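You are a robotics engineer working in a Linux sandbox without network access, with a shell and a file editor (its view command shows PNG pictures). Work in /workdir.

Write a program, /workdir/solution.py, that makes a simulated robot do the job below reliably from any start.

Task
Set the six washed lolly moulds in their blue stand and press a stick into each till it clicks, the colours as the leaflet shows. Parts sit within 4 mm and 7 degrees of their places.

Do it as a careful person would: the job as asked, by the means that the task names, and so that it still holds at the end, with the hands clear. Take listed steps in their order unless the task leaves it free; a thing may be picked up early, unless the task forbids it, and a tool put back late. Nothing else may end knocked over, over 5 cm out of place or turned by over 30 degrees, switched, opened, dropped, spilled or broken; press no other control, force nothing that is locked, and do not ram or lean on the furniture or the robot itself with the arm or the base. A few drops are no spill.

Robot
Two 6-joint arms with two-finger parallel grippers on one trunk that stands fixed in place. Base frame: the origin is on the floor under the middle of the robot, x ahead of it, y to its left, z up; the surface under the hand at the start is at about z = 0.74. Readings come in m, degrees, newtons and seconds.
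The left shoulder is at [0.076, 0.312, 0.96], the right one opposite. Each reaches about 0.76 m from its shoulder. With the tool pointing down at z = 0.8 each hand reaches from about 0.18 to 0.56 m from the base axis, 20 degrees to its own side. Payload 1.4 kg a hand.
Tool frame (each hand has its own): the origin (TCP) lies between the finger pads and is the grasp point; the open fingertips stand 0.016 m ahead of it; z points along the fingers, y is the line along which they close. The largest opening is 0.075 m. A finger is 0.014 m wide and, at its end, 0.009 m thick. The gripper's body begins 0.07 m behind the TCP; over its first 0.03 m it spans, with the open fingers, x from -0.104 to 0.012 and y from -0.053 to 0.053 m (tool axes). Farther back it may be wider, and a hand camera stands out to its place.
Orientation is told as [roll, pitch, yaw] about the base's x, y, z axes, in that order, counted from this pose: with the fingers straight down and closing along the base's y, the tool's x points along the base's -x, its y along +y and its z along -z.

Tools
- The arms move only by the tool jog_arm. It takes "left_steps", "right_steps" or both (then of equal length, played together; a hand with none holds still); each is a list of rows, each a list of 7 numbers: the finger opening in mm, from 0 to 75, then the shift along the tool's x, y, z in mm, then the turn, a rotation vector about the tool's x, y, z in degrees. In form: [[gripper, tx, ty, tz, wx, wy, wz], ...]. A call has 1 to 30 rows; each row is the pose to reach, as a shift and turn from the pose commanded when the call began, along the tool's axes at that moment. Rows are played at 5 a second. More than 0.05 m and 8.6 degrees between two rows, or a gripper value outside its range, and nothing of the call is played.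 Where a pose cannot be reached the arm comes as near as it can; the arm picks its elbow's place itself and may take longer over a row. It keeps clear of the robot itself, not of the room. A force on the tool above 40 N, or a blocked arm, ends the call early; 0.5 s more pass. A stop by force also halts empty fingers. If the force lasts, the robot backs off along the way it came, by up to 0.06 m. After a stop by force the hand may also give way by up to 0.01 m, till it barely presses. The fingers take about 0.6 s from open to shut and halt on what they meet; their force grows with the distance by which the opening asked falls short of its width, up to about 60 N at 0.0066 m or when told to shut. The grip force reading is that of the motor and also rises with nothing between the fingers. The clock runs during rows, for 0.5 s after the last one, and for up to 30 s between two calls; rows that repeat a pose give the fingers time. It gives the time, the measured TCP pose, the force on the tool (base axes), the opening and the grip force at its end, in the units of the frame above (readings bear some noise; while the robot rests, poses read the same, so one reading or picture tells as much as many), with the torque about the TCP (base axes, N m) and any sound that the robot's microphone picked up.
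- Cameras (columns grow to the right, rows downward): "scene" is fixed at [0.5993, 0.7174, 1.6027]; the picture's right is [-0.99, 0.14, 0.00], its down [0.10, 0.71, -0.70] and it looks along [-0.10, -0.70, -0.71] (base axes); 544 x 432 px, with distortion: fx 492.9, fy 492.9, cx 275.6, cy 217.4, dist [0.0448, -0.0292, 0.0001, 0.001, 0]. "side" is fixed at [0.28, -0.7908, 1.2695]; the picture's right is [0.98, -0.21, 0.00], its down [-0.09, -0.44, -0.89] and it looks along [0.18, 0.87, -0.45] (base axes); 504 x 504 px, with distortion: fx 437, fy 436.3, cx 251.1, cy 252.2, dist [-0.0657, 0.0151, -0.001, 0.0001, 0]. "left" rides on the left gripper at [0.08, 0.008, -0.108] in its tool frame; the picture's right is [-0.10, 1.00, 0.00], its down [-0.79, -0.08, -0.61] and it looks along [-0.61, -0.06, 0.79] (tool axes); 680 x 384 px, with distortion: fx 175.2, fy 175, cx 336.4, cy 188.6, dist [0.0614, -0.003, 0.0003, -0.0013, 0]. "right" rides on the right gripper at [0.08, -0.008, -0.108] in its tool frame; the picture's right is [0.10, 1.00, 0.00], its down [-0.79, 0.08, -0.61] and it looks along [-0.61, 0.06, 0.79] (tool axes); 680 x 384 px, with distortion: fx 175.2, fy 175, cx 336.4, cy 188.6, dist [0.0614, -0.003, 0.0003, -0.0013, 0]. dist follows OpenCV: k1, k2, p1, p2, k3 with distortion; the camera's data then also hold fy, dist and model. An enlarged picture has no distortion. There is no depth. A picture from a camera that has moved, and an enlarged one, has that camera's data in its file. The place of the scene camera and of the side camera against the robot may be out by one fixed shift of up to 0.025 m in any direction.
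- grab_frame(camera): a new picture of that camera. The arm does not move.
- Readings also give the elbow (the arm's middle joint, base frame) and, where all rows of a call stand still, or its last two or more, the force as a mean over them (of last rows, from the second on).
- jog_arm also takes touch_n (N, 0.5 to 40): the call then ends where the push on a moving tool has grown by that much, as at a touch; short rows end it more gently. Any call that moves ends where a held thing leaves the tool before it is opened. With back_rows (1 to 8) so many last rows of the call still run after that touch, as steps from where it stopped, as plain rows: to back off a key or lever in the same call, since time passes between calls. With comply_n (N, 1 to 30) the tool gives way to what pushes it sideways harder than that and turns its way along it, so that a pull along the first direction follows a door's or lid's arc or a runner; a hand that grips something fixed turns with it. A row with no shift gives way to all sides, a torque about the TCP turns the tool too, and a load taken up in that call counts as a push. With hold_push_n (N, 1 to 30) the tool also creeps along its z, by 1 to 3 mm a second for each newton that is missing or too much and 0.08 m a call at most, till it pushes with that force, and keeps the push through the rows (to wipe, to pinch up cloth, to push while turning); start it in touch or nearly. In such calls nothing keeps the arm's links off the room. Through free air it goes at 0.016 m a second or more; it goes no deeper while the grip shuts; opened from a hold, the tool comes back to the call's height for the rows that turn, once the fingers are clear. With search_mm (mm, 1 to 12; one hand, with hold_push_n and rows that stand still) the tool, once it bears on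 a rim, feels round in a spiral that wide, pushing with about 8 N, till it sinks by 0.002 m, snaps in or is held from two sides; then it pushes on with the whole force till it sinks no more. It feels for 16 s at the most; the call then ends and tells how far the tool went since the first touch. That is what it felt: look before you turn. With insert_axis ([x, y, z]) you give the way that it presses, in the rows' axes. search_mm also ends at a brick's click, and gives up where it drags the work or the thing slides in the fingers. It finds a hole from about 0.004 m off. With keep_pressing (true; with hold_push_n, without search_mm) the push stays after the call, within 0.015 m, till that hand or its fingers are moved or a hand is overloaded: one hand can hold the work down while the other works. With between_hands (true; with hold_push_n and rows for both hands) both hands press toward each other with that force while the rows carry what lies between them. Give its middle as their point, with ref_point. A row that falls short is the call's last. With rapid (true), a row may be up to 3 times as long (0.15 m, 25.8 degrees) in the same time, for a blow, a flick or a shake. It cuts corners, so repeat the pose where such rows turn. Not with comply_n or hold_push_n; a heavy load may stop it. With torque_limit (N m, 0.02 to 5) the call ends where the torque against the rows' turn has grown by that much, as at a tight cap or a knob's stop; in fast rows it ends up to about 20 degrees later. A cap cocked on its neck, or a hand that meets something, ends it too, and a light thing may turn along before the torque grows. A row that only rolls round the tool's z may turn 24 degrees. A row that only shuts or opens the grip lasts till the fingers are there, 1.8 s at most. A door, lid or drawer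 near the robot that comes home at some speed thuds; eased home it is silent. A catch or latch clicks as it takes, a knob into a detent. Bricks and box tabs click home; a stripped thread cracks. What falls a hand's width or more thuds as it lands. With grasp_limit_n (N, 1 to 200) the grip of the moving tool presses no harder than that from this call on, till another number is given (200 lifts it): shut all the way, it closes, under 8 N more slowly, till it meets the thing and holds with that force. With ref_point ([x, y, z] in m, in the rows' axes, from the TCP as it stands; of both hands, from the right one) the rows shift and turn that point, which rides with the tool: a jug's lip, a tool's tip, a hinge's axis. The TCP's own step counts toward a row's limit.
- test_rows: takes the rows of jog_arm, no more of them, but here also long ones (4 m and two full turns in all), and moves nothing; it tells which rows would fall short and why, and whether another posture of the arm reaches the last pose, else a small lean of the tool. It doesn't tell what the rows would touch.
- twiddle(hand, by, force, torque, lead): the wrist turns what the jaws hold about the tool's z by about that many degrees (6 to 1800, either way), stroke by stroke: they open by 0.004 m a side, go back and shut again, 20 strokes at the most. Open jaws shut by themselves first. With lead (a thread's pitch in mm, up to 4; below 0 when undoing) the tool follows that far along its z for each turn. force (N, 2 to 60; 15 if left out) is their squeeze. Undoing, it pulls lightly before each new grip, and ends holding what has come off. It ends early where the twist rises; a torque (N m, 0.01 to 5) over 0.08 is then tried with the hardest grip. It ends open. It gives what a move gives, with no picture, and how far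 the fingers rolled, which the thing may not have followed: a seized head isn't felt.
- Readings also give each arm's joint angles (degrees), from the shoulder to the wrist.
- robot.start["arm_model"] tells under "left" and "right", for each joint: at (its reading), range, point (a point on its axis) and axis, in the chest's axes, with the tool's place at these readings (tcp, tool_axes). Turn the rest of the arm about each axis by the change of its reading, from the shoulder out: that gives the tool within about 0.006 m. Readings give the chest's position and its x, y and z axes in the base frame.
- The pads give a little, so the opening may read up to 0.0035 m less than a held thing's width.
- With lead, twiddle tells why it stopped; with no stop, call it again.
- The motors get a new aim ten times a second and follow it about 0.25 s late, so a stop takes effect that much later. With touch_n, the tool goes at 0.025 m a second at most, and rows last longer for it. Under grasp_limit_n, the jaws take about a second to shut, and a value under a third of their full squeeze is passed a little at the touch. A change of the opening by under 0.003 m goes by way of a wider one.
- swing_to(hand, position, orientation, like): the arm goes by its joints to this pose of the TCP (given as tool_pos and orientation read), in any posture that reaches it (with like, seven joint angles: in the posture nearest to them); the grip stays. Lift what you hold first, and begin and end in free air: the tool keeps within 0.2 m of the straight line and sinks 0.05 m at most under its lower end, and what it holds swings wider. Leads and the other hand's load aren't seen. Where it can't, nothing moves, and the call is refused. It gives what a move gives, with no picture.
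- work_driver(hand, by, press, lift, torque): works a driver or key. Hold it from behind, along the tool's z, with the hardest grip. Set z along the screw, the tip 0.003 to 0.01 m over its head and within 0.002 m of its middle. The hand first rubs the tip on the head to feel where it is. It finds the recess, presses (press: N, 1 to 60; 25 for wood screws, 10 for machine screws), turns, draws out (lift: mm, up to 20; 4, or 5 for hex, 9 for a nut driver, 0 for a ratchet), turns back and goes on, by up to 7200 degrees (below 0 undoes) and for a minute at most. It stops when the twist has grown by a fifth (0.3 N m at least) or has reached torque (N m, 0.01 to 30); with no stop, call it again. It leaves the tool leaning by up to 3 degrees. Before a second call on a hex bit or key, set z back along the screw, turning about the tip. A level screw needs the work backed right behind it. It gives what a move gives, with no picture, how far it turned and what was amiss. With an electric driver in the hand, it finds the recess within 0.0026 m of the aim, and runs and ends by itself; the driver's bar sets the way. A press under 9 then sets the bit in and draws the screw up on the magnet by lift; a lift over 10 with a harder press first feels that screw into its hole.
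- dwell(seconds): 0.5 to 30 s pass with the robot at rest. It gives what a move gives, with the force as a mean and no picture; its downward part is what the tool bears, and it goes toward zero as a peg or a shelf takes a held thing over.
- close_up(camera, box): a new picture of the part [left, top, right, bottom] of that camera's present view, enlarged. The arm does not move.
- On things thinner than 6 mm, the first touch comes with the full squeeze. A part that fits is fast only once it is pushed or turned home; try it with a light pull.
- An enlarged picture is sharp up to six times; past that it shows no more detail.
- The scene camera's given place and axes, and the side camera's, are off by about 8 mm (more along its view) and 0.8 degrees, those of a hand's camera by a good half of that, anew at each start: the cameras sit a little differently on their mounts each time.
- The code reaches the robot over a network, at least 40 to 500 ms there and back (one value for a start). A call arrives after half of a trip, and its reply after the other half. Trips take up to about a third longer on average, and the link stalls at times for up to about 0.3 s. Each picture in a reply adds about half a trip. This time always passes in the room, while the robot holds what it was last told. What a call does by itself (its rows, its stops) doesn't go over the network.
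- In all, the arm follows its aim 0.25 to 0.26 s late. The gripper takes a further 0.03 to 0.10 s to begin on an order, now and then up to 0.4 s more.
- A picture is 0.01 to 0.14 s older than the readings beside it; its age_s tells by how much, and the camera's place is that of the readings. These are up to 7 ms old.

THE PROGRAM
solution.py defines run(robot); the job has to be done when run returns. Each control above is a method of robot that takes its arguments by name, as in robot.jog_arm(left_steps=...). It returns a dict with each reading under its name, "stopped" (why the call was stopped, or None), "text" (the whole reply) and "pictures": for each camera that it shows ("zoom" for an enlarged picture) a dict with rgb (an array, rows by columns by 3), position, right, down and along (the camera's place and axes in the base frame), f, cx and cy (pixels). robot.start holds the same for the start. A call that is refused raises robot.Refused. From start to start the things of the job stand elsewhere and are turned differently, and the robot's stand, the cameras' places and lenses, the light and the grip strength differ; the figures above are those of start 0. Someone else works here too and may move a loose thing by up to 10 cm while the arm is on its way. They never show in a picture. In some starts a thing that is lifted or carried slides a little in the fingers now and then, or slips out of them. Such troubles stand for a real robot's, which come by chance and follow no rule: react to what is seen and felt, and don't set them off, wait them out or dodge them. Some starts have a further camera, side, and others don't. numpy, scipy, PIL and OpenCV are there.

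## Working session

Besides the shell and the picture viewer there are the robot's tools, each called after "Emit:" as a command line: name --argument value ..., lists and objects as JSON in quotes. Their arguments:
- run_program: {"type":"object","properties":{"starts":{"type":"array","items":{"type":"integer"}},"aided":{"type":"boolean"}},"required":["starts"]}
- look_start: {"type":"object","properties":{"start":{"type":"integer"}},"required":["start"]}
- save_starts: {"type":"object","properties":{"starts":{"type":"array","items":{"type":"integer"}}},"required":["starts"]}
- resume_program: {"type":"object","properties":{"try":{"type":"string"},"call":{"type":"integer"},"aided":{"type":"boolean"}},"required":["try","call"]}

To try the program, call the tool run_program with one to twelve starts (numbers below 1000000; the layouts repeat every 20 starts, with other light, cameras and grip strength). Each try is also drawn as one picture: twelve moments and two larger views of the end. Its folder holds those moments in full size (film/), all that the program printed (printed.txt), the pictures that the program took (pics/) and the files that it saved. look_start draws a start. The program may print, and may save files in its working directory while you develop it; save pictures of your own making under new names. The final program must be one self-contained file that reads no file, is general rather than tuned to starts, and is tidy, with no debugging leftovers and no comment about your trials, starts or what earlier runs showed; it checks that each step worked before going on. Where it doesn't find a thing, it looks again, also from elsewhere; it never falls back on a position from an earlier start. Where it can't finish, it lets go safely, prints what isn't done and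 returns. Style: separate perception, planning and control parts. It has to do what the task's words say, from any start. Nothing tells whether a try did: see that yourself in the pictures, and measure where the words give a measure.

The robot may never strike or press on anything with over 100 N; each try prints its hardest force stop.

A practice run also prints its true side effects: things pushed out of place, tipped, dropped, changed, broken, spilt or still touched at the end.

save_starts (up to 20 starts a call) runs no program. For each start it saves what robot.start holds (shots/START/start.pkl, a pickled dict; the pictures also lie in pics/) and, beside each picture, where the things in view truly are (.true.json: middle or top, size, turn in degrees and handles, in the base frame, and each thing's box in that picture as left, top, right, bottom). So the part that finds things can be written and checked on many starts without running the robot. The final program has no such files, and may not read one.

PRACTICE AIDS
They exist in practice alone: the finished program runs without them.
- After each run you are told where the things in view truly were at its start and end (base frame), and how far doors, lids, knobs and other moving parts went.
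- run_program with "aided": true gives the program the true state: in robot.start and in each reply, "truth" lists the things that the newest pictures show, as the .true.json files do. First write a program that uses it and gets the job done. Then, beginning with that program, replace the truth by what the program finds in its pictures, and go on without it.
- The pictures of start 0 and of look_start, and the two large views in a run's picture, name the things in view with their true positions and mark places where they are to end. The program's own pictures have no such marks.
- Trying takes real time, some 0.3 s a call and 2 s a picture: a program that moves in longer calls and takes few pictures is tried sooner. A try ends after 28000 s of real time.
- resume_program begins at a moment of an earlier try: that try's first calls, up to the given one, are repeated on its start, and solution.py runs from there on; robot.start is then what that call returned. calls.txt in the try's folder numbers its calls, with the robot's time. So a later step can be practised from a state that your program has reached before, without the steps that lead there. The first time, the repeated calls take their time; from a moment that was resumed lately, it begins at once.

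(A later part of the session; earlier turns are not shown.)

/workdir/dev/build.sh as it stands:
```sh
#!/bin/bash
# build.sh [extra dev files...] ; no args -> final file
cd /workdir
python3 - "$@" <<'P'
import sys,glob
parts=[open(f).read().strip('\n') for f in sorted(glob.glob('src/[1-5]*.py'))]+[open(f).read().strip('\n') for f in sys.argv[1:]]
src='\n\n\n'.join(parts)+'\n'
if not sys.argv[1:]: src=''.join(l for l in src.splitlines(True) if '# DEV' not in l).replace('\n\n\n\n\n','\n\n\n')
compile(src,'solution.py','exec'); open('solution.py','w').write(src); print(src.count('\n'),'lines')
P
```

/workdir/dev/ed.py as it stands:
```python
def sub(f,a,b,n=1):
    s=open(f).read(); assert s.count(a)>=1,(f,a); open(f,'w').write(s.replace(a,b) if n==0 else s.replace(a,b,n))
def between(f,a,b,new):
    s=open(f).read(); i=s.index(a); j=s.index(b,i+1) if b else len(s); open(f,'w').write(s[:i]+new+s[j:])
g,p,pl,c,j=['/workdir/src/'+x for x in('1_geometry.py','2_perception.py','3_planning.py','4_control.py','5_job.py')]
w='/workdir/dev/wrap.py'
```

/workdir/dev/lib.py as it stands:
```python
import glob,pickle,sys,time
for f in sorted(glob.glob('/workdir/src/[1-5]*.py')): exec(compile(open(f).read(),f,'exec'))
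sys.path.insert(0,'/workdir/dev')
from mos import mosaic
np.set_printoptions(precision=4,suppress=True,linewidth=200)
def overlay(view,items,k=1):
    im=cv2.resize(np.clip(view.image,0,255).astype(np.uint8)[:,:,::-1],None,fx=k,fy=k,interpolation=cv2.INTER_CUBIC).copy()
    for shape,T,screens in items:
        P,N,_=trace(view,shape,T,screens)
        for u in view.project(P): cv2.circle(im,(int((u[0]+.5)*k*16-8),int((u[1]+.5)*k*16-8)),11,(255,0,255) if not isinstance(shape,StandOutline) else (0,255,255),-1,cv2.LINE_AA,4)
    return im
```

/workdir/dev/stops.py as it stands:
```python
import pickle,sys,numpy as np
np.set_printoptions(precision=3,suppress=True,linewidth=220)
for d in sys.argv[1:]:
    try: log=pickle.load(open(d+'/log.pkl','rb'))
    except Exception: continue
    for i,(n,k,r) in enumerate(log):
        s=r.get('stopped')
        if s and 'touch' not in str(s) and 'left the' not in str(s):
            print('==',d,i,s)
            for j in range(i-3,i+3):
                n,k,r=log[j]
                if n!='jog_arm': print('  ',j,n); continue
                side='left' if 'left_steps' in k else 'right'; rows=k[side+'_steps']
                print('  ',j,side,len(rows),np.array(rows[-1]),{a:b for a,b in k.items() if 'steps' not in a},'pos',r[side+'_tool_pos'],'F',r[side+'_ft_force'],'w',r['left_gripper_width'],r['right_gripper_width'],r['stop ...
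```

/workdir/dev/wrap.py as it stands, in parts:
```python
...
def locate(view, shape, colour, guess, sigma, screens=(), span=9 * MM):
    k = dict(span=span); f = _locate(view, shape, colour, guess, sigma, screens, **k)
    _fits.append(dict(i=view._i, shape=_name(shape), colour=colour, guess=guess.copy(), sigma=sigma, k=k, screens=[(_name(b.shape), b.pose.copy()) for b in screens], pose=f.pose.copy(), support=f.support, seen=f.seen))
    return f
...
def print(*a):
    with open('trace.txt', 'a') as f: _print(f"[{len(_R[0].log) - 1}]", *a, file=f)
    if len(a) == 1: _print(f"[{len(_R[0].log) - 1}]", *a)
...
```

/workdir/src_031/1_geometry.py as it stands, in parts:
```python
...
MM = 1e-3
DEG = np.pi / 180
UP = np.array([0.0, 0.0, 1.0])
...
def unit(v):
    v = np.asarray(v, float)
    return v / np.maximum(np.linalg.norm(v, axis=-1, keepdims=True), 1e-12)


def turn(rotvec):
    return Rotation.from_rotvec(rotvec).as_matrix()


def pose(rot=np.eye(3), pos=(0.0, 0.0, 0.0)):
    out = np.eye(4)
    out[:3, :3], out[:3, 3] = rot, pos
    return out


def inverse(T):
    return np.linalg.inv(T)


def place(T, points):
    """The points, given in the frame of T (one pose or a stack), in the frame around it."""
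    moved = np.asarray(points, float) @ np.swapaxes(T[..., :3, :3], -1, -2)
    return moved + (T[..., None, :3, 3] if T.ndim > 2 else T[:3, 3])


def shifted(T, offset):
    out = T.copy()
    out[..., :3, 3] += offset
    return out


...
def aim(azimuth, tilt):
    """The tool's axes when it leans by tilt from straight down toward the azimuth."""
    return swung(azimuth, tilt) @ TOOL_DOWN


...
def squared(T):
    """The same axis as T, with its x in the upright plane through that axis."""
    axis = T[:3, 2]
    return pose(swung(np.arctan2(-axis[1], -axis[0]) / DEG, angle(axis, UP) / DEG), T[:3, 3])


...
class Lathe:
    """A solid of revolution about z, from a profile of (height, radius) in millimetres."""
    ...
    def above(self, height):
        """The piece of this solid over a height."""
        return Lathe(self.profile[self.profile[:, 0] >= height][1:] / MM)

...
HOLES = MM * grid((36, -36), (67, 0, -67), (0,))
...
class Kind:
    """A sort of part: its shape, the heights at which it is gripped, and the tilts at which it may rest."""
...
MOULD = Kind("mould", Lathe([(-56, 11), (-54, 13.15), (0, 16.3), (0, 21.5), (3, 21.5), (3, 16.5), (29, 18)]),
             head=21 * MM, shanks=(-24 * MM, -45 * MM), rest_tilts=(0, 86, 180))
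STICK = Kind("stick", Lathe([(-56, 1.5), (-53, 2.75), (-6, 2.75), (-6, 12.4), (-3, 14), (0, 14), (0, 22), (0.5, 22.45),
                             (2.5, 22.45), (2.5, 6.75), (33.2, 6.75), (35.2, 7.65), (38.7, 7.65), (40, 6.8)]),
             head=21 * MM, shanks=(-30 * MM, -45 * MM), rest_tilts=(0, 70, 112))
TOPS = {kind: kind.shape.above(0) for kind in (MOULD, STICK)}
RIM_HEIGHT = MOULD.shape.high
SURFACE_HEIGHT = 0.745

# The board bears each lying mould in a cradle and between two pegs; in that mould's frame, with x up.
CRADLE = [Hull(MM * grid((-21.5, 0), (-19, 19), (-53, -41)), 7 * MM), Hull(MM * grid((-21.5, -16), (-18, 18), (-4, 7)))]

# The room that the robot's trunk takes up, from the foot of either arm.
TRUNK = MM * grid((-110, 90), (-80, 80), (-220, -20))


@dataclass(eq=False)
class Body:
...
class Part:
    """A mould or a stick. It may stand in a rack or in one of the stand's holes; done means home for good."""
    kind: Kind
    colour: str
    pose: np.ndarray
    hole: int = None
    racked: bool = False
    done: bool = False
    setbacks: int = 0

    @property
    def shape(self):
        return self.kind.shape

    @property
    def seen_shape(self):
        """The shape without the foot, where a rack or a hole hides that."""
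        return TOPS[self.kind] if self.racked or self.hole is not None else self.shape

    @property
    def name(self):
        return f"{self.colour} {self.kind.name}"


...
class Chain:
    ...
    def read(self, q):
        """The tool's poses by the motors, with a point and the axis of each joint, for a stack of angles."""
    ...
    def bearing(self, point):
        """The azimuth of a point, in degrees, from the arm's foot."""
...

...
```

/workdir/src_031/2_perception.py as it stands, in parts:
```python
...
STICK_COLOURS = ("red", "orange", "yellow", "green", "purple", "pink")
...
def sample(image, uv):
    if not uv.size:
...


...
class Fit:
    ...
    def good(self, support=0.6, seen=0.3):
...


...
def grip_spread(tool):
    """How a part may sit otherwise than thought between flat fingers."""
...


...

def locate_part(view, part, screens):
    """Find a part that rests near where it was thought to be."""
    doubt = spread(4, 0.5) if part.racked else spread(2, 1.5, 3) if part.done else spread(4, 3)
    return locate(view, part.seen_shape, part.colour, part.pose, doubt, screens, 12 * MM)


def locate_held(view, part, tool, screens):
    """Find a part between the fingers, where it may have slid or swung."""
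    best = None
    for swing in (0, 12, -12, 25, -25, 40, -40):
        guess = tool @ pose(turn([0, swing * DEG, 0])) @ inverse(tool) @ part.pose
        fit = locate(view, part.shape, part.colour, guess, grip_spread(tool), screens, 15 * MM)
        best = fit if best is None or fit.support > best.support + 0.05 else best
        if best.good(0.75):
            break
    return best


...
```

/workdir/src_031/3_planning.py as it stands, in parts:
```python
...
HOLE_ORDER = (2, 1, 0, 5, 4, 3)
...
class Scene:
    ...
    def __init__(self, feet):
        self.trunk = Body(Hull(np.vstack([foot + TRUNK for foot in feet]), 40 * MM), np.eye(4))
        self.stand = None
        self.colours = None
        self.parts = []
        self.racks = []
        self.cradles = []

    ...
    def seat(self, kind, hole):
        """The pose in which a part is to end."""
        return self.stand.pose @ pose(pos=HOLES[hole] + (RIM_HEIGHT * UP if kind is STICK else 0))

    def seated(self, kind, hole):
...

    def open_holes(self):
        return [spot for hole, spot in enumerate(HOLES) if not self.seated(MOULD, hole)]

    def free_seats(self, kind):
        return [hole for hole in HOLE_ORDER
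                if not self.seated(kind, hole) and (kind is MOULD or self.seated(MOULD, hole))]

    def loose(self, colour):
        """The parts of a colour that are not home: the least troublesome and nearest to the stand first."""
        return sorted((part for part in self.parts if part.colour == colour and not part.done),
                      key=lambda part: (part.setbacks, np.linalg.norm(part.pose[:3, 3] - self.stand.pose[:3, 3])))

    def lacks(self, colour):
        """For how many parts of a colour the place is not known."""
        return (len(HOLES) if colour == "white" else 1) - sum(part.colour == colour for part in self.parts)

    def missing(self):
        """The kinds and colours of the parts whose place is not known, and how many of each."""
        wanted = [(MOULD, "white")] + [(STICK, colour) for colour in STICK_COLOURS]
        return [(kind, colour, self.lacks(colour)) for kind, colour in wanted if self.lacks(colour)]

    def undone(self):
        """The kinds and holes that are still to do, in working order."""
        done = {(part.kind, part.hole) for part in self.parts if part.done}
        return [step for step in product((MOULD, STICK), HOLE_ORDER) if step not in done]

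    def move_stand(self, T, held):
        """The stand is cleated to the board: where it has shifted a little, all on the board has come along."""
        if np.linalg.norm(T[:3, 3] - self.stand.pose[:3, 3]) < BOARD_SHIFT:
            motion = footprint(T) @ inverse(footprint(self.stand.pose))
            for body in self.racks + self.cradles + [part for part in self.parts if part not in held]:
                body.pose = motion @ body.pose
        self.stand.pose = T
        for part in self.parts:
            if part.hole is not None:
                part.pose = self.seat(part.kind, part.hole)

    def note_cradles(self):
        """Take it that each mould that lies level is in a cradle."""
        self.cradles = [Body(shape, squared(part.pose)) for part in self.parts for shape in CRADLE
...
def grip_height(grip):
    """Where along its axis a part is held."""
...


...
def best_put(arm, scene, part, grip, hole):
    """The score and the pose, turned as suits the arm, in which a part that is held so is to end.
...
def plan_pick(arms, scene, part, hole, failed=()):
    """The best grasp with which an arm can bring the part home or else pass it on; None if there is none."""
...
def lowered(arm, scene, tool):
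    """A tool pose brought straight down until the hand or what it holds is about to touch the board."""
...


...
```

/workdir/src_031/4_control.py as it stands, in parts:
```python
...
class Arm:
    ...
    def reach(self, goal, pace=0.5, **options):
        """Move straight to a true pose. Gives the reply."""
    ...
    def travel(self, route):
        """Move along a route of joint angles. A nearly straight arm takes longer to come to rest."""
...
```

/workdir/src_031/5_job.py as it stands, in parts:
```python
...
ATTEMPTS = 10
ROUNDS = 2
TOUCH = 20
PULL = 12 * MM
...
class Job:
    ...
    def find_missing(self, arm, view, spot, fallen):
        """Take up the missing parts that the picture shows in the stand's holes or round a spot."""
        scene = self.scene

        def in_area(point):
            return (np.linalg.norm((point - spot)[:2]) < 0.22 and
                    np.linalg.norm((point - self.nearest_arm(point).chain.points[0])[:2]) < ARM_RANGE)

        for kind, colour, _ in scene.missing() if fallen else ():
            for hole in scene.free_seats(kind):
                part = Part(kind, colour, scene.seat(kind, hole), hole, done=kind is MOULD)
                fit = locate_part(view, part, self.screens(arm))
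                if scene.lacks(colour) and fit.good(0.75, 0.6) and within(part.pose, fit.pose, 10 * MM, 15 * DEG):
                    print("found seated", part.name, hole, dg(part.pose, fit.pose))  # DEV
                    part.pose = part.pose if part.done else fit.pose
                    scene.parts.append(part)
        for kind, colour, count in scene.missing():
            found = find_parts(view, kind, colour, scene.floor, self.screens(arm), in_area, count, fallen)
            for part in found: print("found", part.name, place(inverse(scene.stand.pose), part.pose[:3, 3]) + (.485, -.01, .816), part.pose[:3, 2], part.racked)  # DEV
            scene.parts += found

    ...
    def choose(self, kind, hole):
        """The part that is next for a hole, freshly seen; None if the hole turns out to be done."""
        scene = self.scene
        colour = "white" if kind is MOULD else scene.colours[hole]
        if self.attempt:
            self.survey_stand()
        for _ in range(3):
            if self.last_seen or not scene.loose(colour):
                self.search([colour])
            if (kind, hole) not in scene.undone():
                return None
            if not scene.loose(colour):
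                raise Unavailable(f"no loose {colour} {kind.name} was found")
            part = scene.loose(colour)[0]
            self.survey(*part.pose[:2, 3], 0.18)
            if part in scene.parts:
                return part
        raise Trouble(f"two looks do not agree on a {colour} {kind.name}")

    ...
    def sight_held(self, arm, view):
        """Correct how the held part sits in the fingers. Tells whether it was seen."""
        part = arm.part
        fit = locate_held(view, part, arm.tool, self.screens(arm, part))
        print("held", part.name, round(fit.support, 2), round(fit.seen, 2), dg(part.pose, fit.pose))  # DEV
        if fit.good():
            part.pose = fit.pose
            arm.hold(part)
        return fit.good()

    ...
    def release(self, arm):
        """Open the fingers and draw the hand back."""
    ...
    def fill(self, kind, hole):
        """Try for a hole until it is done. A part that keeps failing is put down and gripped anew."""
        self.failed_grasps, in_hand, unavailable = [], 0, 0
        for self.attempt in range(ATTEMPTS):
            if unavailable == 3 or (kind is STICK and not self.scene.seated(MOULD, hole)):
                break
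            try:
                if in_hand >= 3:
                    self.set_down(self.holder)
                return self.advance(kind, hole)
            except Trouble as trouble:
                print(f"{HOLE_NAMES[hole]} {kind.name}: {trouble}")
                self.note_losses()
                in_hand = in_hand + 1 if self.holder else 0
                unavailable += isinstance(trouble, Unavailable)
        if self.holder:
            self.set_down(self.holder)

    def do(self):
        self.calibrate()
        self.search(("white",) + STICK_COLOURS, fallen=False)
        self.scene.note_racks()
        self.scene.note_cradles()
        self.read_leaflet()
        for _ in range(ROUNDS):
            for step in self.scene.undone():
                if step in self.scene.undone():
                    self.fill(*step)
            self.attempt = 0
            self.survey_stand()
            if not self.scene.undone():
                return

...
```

View /workdir/view/a.png

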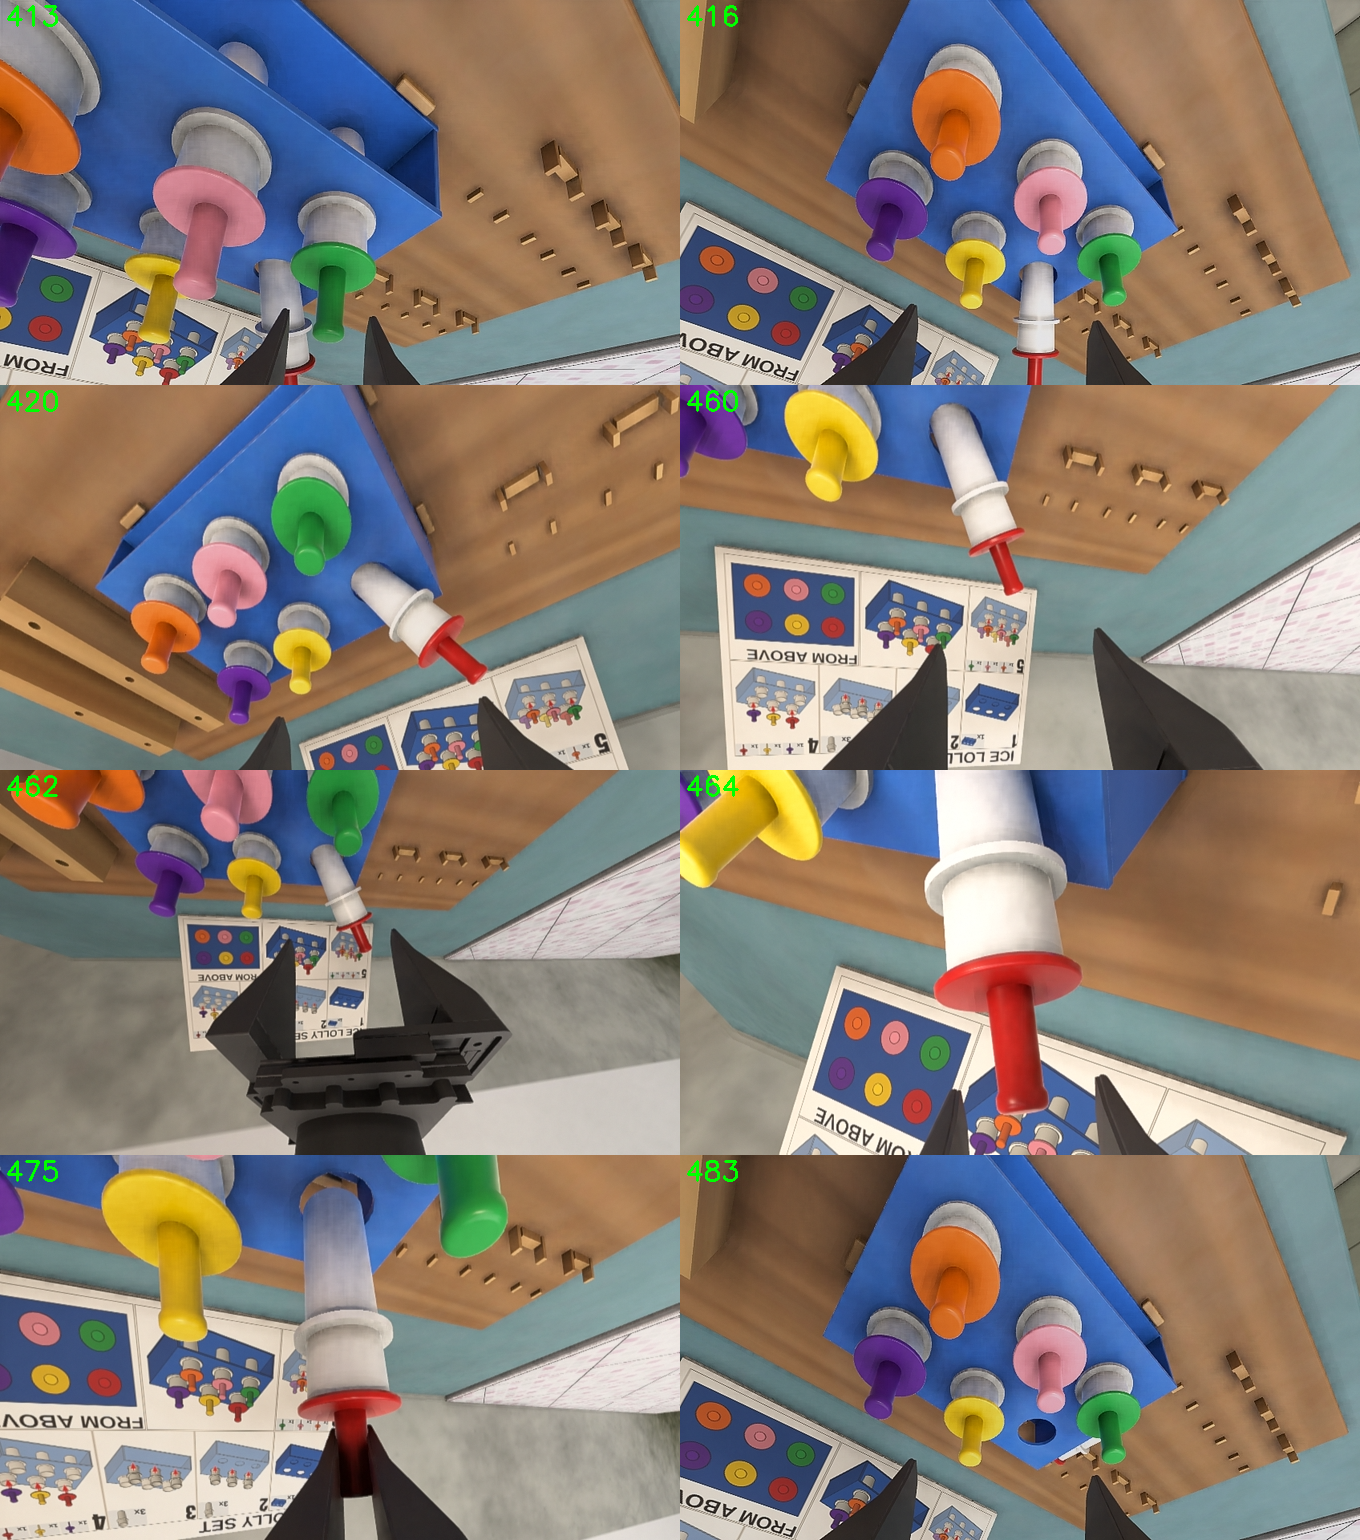

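```bash
cd /workdir; dev/build.sh dev/wrap.py
```

```text
2016 lines
```

Emit:
run_program --starts '[207,209]' --aided true

```text
start 207: the program ran to its end; ended at 706 s after 412 calls; force stops 0; side effects: none; picture: runs/035_start207/film.png
truly, at the start (base frame, m): lolly mould middle [0.583, 0.325, 0.771], turned -90.0 degrees; lolly mould middle [0.583, 0.25, 0.771], turned -90.0 degrees; lolly mould middle [0.583, 0.175, 0.771], turned -90.0 degrees; lolly mould middle [0.413, 0.325, 0.771], turned -90.0 degrees; lolly mould middle [0.413, 0.25, 0.771], turned -90.0 degrees; lolly mould middle [0.413, 0.175, 0.771], turned -90.0 degrees; lolly stick middle [0.405, -0.31, 0.802], turned -90.0 degrees; lolly stick middle [0.405, -0.21, 0.802], turned -90.0 degrees; lolly stick middle [0.485, -0.31, 0.802], turned -90.0 degrees; lolly stick middle [0.565, -0.21, 0.802], turned -90.0 degrees; lolly stick middle [0.565, -0.31, 0.802], turned -90.0 degrees; lolly stick middle [0.485, -0.21, 0.802], turned -90.0 degrees; mould stand middle [0.485, -0.01, 0.783], turned -90.0 degrees; wooden draining board middle [0.505, -0.01, 0.771], turned -90.0 degrees
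truly, at the end (base frame, m): lolly mould middle [0.448, 0.059, 0.803], turned 154.0 degrees; lolly mould middle [0.449, -0.077, 0.803], turned 139.0 degrees; lolly mould middle [0.522, -0.009, 0.803], turned -145.0 degrees; lolly mould middle [0.449, -0.01, 0.803], turned -158.0 degrees; lolly mould middle [0.52, 0.057, 0.803], turned -144.0 degrees; lolly mould middle [0.519, -0.078, 0.803], turned 134.0 degrees; lolly stick middle [0.52, 0.057, 0.838], turned -26.0 degrees; lolly stick middle [0.522, -0.009, 0.838], turned -100.0 degrees; lolly stick middle [0.519, -0.078, 0.838], turned -75.0 degrees; lolly stick middle [0.448, 0.059, 0.838], turned -68.0 degrees; lolly stick middle [0.449, -0.01, 0.838], turned -70.0 degrees; lolly stick middle [0.449, -0.077, 0.838], turned -49.0 degrees
[412] All six moulds stand with their sticks clicked in.

start 209: the program ran to its end; ended at 744 s after 402 calls; force stops 1, the hardest at 40 N; side effects: none; picture: runs/035_start209/film.png
truly, at the start (base frame, m): lolly mould middle [0.583, 0.325, 0.771], turned -90.0 degrees; lolly mould middle [0.583, 0.25, 0.771], turned -90.0 degrees; lolly mould middle [0.583, 0.175, 0.771], turned -90.0 degrees; lolly mould middle [0.413, 0.325, 0.771], turned -90.0 degrees; lolly mould middle [0.413, 0.25, 0.771], turned -90.0 degrees; lolly mould middle [0.413, 0.175, 0.771], turned -90.0 degrees; lolly stick middle [0.405, -0.31, 0.802], turned -90.0 degrees; lolly stick middle [0.405, -0.21, 0.802], turned -90.0 degrees; lolly stick middle [0.485, -0.31, 0.802], turned -90.0 degrees; lolly stick middle [0.565, -0.21, 0.802], turned -90.0 degrees; lolly stick middle [0.565, -0.31, 0.802], turned -90.0 degrees; lolly stick middle [0.485, -0.21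, 0.802], turned -90.0 degrees
truly, at the end (base frame, m): lolly mould middle [0.45, 0.056, 0.803], turned 153.0 degrees; lolly mould middle [0.451, -0.076, 0.803], turned 146.0 degrees; lolly mould middle [0.522, -0.01, 0.803], turned 129.0 degrees; lolly mould middle [0.45, -0.011, 0.803], turned 125.0 degrees; lolly mould middle [0.522, 0.055, 0.803], turned 136.0 degrees; lolly mould middle [0.521, -0.076, 0.803], turned 135.0 degrees; lolly stick middle [0.522, 0.055, 0.838], turned -62.0 degrees; lolly stick middle [0.522, -0.01, 0.838], turned -101.0 degrees; lolly stick middle [0.521, -0.076, 0.838], turned -73.0 degrees; lolly stick middle [0.45, 0.056, 0.838], turned -63.0 degrees; lolly stick middle [0.45, -0.011, 0.838], turned -73.0 degrees; lolly stick middle [0.451, -0.076, 0.838], turned -42.0 degrees
[402] All six moulds stand with their sticks clicked in.
```

```bash
cd /workdir; cp solution_031.py solution.py; python3 dev/stops.py runs/035_start207 runs/035_start209 | cut -c1-230; grep -h -E "press|snap|stand moved" runs/035_start207/trace.txt | cut -c1-130
```

```text
== runs/035_start207 150 stopped in row 1 (right hand): the force on the tool changed by as much as was asked; the commanded pose now lies on the row's line, as far along as the tool got
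   147 right 5 [ 0.    46.17   6.127 64.621 -0.093 -0.649 -0.129] {'touch_n': 20} pos [0.52, 0.0641, 0.8649] F [5.4, 4.8, 0.6] w 0.0479 0.034 None
   148 right 1 [0.    1.351 0.284 2.763 0.074 0.19  0.272] {} pos [0.5205, 0.0657, 0.8637] F [-4.7, -4.1, 0.9] w 0.0479 0.034 None
   149 right 1 [ 0.     1.778 -0.679  0.992  0.035  0.198  0.35 ] {} pos [0.5205, 0.065, 0.8626] F [-0.7, 0.9, 1.6] w 0.0479 0.034 None
   150 right 1 [ 0.     9.196  0.966 11.479 -0.15   0.078  0.124] {'touch_n': 10.0} pos [0.5223, 0.065, 0.8486] F [0.7, -0.5, 1.8] w 0.0479 0.034 stopped in row 1 (right hand): the force on the tool changed by as much as was asked
   151 right 1 [53.204 -0.    -0.     0.    -0.     0.    -0.   ] {} pos [0.521, 0.0656, 0.8457] F [4.0, 3.0, 0.7] w 0.0479 0.0529 None
   152 right 3 [ 53.204  -1.223  -2.79  -44.794   0.002   0.021  -0.003] {} pos [0.5025, 0.0485, 0.8805] F [6.2, 5.9, -1.4] w 0.0479 0.0529 None
== runs/035_start207 262 stopped in row 1 (right hand): the force on the tool changed by as much as was asked; the commanded pose now lies on the row's line, as far along as the tool got
   259 right 5 [ 0.    36.851  6.116 74.463 -0.167 -0.188 -0.205] {'touch_n': 20} pos [0.4506, 0.0641, 0.8604] F [-0.2, -0.3, 1.7] w 0.0481 0.0332 None
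   260 right 1 [ 0.    -0.116  0.626  1.13  -0.156 -0.502 -0.359] {} pos [0.4497, 0.0645, 0.8564] F [2.9, 2.8, 0.2] w 0.0481 0.0332 None
   261 right 1 [ 0.    -2.07  -0.632 -2.27  -0.167 -0.288 -0.197] {} pos [0.4507, 0.0647, 0.8584] F [5.5, 6.6, 0.6] w 0.0481 0.0332 None
   262 right 1 [ 0.     5.617  1.329 11.681  0.176  0.02  -0.132] {'touch_n': 10.0} pos [0.4501, 0.0642, 0.8565] F [4.5, 5.6, -0.2] w 0.0481 0.0332 stopped in row 1 (right hand): the force on the tool changed by as much as was ask
   263 right 1 [52.936 -0.     0.     0.    -0.    -0.    -0.   ] {} pos [0.4503, 0.0641, 0.8565] F [0.3, 1.2, -1.4] w 0.0481 0.0533 None
   264 right 3 [ 52.936  -0.818  -2.919 -44.853   0.006   0.03   -0.006] {} pos [0.4394, 0.049, 0.8985] F [7.0, 6.9, 0.5] w 0.0481 0.0533 None
== runs/035_start209 166 stopped in row 1 (left hand): the force on the tool passed its limit at 40 N (the readings are from after the stop); the commanded pose is now the measured one
   163 left 1 [ 0.  0.  0.  0.  0.  0. -0.] {'grasp_limit_n': 7} pos [0.5709, 0.2475, 0.7762] F [2.6, -0.8, 0.3] w 0.0339 0.0532 None
   164 left 1 [ 0.  0.  0. -0.  0. -0.  0.] {'grasp_limit_n': 20} pos [0.5722, 0.2468, 0.7772] F [-0.3, -0.3, -0.1] w 0.0325 0.0532 None
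   165 left 1 [0. 0. 0. 0. 0. 0. 0.] {'grasp_limit_n': 35} pos [0.5719, 0.2471, 0.7771] F [-4.0, 0.6, 0.3] w 0.0301 0.0532 None
   166 left 1 [ 0.  0. -0.  0. -0. -0. -0.] {'grasp_limit_n': 200} pos [0.5725, 0.2471, 0.7788] F [10.0, -0.1, -0.7] w 0.0281 0.0532 stopped in row 1 (left hand): the force on the tool passed its limit at 40 N (the readings are fr
   167 left 1 [ 0.  0.  0.  0.  0.  0. -0.] {} pos [0.5724, 0.247, 0.7785] F [6.5, -0.5, -0.5] w 0.028 0.0532 None
   168 left 3 [  0.    -13.453   0.26  -32.376   0.     -0.011  -0.   ] {} pos [0.5722, 0.2475, 0.8115] F [-0.4, 0.3, -2.9] w 0.028 0.0532 None
[287] reply right None snap 0.012 [-6.3 -2.3  2.1] [ 0.505 -0.076  0.856] []
[287] press 0 [ 1.   0.2  2.1  0.5 -0.6  0. ] [-6.3 -2.3  2.1]
[312] press 0 [-1.  -1.3  4.5 -0.  -0.2 -0.2] [0.7 1.5 1.3]
[313] reply right None snap 0.0121 [-7.4 -5.3  2.4] [ 0.508 -0.008  0.855] []
[313] press 2 [ 1.1  1.2  1.1  0.4 -0.   0.1] [-7.4 -5.3  2.4]
[338] press 0 [ 0.7  0.3  2.5  0.1  0.1 -0.1] [1.4 0.7 2. ]
[339] reply right None snap 0.0119 [3.9 2.4 7.7] [0.511 0.061 0.853] []
[339] press 2 [ 0.7  0.7  0.8  0.1 -0.1 -0.2] [3.9 2.4 7.7]
[363] reply right None snap 0.0137 [2.7 1.  1.8] [ 0.434 -0.07   0.857] []
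[363] press 0 [-0.1 -0.5  2.1  0.1 -0.4 -0.2] [2.7 1.  1.8]
[383] reply right None snap 0.0132 [2.4 2.2 5.8] [ 0.436 -0.002  0.855] []
[383] press 0 [ 0.2  0.9  1.3 -0.2 -0.5  0.1] [2.4 2.2 5.8]
[404] press 0 [ 0.4  0.4  2.4  0.  -0.1 -0. ] [-1.2 -1.1  2.1]
[405] reply right None snap 0.0137 [-1.1 -0.5  7. ] [0.44  0.062 0.854] []
[405] press 2 [ 1.5  0.5  0.   0.2 -0.2 -0.1] [-1.1 -0.5  7. ]
```

```bash
cd /workdir; PYTHONPATH=dev python3 - <<'E'
from ed import *
# geometry
sub(g,'''TOPS = {kind: kind.shape.above(0) for kind in (MOULD, STICK)}
RIM_HEIGHT = MOULD.shape.high
SURFACE_HEIGHT = 0.745
''','''RIM_HEIGHT = MOULD.shape.high

# A lolly is a mould with its stick clicked in; it has the stick's frame and colour.
LOLLY_FOOT = Lathe((MOULD.shape.profile - (RIM_HEIGHT, 0)) / MM)
LOLLY = Kind("lolly", Lathe(np.vstack([LOLLY_FOOT.profile, STICK.shape.above(0).profile]) / MM),
             head=STICK.head, shanks=tuple(height - RIM_HEIGHT for height in MOULD.shanks), rest_tilts=(0, 86))
KINDS = (MOULD, STICK, LOLLY)
TOPS = {kind: kind.shape.above(0) for kind in KINDS}
SURFACE_HEIGHT = 0.745
''')
sub(g,'''"""A mould or a stick. It may stand in a rack or in one of the stand's holes; done means home for good."""''',
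      '''"""A mould, stick or lolly. It may stand in a rack or in one of the stand's holes; done means home."""''')
sub(g,'''        """The shape without the foot, where a rack or a hole hides that."""
        return TOPS[self.kind] if self.racked or self.hole is not None else self.shape
''','''        """The shape without the foot, where a rack or a hole hides that or it has another colour."""
        return TOPS[self.kind] if self.racked or self.hole is not None or self.kind is LOLLY else self.shape
''')
# perception
sub(p,'''def locate_part(view, part, screens):
''','''def locate_whole(view, part, guess, doubt, screens, span):
    """As locate(), for a part. Of a loose lolly, the mould tells better than the stick where it is."""
    fit = locate(view, part.seen_shape, part.colour, guess, doubt, screens, span)
    if part.kind is not LOLLY or part.hole is not None:
        return fit
    guess = fit.pose if fit.good() else guess
    foot = locate(view, LOLLY_FOOT, "white", guess, doubt, screens + [Body(part.seen_shape, guess)], span)
    return foot if foot.good(0.75) else fit


def locate_part(view, part, screens):
''')
sub(p,"    return locate(view, part.seen_shape, part.colour, part.pose, doubt, screens, 12 * MM)\n","    return locate_whole(view, part, part.pose, doubt, screens, 12 * MM)\n")
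sub(p,"        fit = locate(view, part.shape, part.colour, guess, grip_spread(tool), screens, 15 * MM)\n","        fit = locate_whole(view, part, guess, grip_spread(tool), screens, 15 * MM)\n")
# planning
sub(pl,"        self.parts = []\n","        self.parts = []\n        self.joined = {}\n")
sub(pl,"(RIM_HEIGHT * UP if kind is STICK else 0))","(0 if kind is MOULD else RIM_HEIGHT * UP))")
between(pl,"    def open_holes","    def loose",'''    def open_holes(self):
        return [spot for hole, spot in enumerate(HOLES) if all(part.hole != hole for part in self.parts)]

    def free_seats(self, kind):
        return [hole for hole in HOLE_ORDER if self.due(kind, hole) and not self.seated(kind, hole)]

''')
between(pl,"    def lacks","    def move_stand",'''    def lacks(self, colour):
        """For how many parts of a colour the place is not known."""
        total = len(HOLES) - len(self.joined) if colour == "white" else 1
        return total - sum(part.colour == colour for part in self.parts)

    def missing(self):
        """The kinds and colours of the parts whose place is not known, and how many of each."""
        wanted = [(MOULD, "white")]
        wanted += [(LOLLY if colour in self.joined.values() else STICK, colour) for colour in STICK_COLOURS]
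        return [(kind, colour, self.lacks(colour)) for kind, colour in wanted if self.lacks(colour)]

    def undone(self):
        """The kinds and holes that are still to do, in working order."""
        done = {(part.kind, part.hole) for part in self.parts if part.done}
        return [(kind, hole) for kind, hole in product(KINDS, HOLE_ORDER)
                if (kind, hole) not in done and (kind is LOLLY) == (hole in self.joined)]

    def due(self, kind, hole):
        """Whether a step is still to do, with nothing to be done before it."""
        return (kind, hole) in self.undone() and (kind is not STICK or self.seated(MOULD, hole) is not None)

    def join(self, stick, hole):
        """Note that a stick has clicked into the mould in a hole: from now on the two are one part."""
        self.parts.remove(self.seated(MOULD, hole))
        self.joined[hole], stick.kind = stick.colour, LOLLY

''')
# job
sub(j,"ROUNDS = 2\n","ROUNDS = 3\n")
sub(j,'''                part = Part(kind, colour, scene.seat(kind, hole), hole, done=kind is MOULD)
''','''                done = kind is MOULD or scene.joined.get(hole) == colour
                part = Part(kind, colour, scene.seat(kind, hole), hole, done=done)
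''')
sub(j,'''None if the hole turns out to be done."""''','''None if that step turns out not to be due."""''')
sub(j,"            if (kind, hole) not in scene.undone():\n","            if not scene.due(kind, hole):\n")
sub(j,"            if part in scene.parts:\n                return part\n","            if part in scene.parts and scene.due(kind, hole):\n                return part\n")
sub(j,'''        part = arm.part
        self.release(arm)
        part.pose, part.hole''','''        part = arm.part
        if part.kind is STICK:
            self.scene.join(part, hole)
        self.release(arm)
        part.pose, part.hole''')
sub(j,"            if unavailable == 3 or (kind is STICK and not self.scene.seated(MOULD, hole)):\n","            if unavailable == 3 or not self.scene.due(kind, hole):\n")
sub(j,'''            for step in self.scene.undone():
                if step in self.scene.undone():
                    self.fill(*step)
''','''            for kind, hole in product(KINDS, HOLE_ORDER):
                self.fill(kind, hole)
''')
E
cat > dev/x_lolly.py <<'E'
# ---- dev only: after a click, take the lolly out of its seat and let go, to practise the recovery
import random as _rnd, zlib as _zl
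_leave = Job.leave
_st = {}
def _xleave(self, arm, hole):
    if not _st:
        rng = _st['rng'] = _rnd.Random(_zl.crc32(arm.lens['rgb'].tobytes()) + 5)
        _st['holes'] = rng.sample(range(6), 2); _st['modes'] = ['lean', rng.choice(['lean', 'board', 'board'])]; rng.shuffle(_st['modes'])
    part, rng, scene = arm.part, _st['rng'], self.scene
    if part.kind is not STICK or hole not in _st['holes']:
        return _leave(self, arm, hole)
    _st['holes'].remove(hole); mode = _st['modes'].pop(); scene.join(part, hole); seat = scene.seat(LOLLY, hole)
    if mode == 'lean':
        arm.reach(shifted(arm.tool, 50 * MM * UP))
        foot = place(part.pose, -80 * MM * UP); out = unit(place(scene.stand.pose, HOLES[hole]) - scene.stand.pose[:3, 3])
        out = turn(rng.uniform(-.7, .7) * UP) @ out
        for a in (20, 12, 6):
            try: arm.reach(pose(pos=foot) @ pose(turn(np.cross(UP, out) * a * DEG)) @ pose(pos=-foot) @ arm.tool, touch_n=8); break
            except Trouble: pass
        self.release(arm)
    else:
        arm.reach(shifted(arm.tool, 150 * MM * UP))
        spot = np.array([rng.uniform(.44, .52), rng.uniform(.15, .2), scene.floor + .13]) + scene.stand.pose[:3, 3] * (1, 1, 0) - (.485, -.01, 0)
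        tool = pose(aim(arm.chain.bearing(spot), 70), spot)
        try: self.travel(arm, shifted(tool, .06 * UP)); arm.reach(shifted(lowered(arm, scene, tool), .015 * UP), touch_n=10)
        except Trouble as t: print('TEST failed', t)
        self.release(arm)
    print(f"TEST {mode} {part.name}")
    part.pose, part.hole, part.done = seat, hole, True
Job.leave = _xleave
E
dev/build.sh dev/x_lolly.py dev/wrap.py; cat > dev/c1.py <<'E'
exec(open('/workdir/dev/cg.py').read().split("def show")[0])
print((LOLLY.shape.profile/MM).round(2).tolist()); print((TOPS[LOLLY].profile/MM).round(2).tolist()); print((TOPS[STICK].profile/MM).round(2).tolist())
S.parts=[Part(LOLLY,'red',S.seat(LOLLY,h),h,done=True) for h in range(6)]
for h in range(6):
    me=S.parts[h]; T=me.pose; out=unit(HOLES[h])
    me.pose=squared(shifted(S.stand.pose@pose(turn(np.cross(UP,out)*22*DEG),HOLES[h]-10*MM*UP)@pose(pos=85*MM*UP),0)); me.hole=None
    g=plan_pick(J.arms,S,me,h); print(h,None if g is None else (g.arm.side,round(grip_height(inverse(g.tool))*1000),best_put(g.arm,S,me,inverse(g.tool),h)[0]))
    me.pose=T; me.hole=h
E
dev/py dev/c1.py
```

```text
2078 lines
[ 1. -0.  0.]
[[-85.0, 11.0], [-83.0, 13.15], [-29.0, 16.3], [-29.0, 21.5], [-26.0, 21.5], [-26.0, 16.5], [0.0, 18.0], [0.0, 22.0], [0.5, 22.45], [2.5, 22.45], [2.5, 6.75], [33.2, 6.75], [35.2, 7.65], [38.7, 7.65], [40.0, 6.8]]
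[[0.0, 22.0], [0.5, 22.45], [2.5, 22.45], [2.5, 6.75], [33.2, 6.75], [35.2, 7.65], [38.7, 7.65], [40.0, 6.8]]
[[0.0, 22.0], [0.5, 22.45], [2.5, 22.45], [2.5, 6.75], [33.2, 6.75], [35.2, 7.65], [38.7, 7.65], [40.0, 6.8]]
0 ('left', 21, np.float64(1.9996304126788549))
1 ('right', 21, -inf)
2 ('right', 21, np.float64(1.998669998616783))
3 ('left', 21, np.float64(1.9845372719835053))
4 ('left', 21, np.float64(1.9846635472197915))
5 ('right', 21, np.float64(1.9848054692804777))
```

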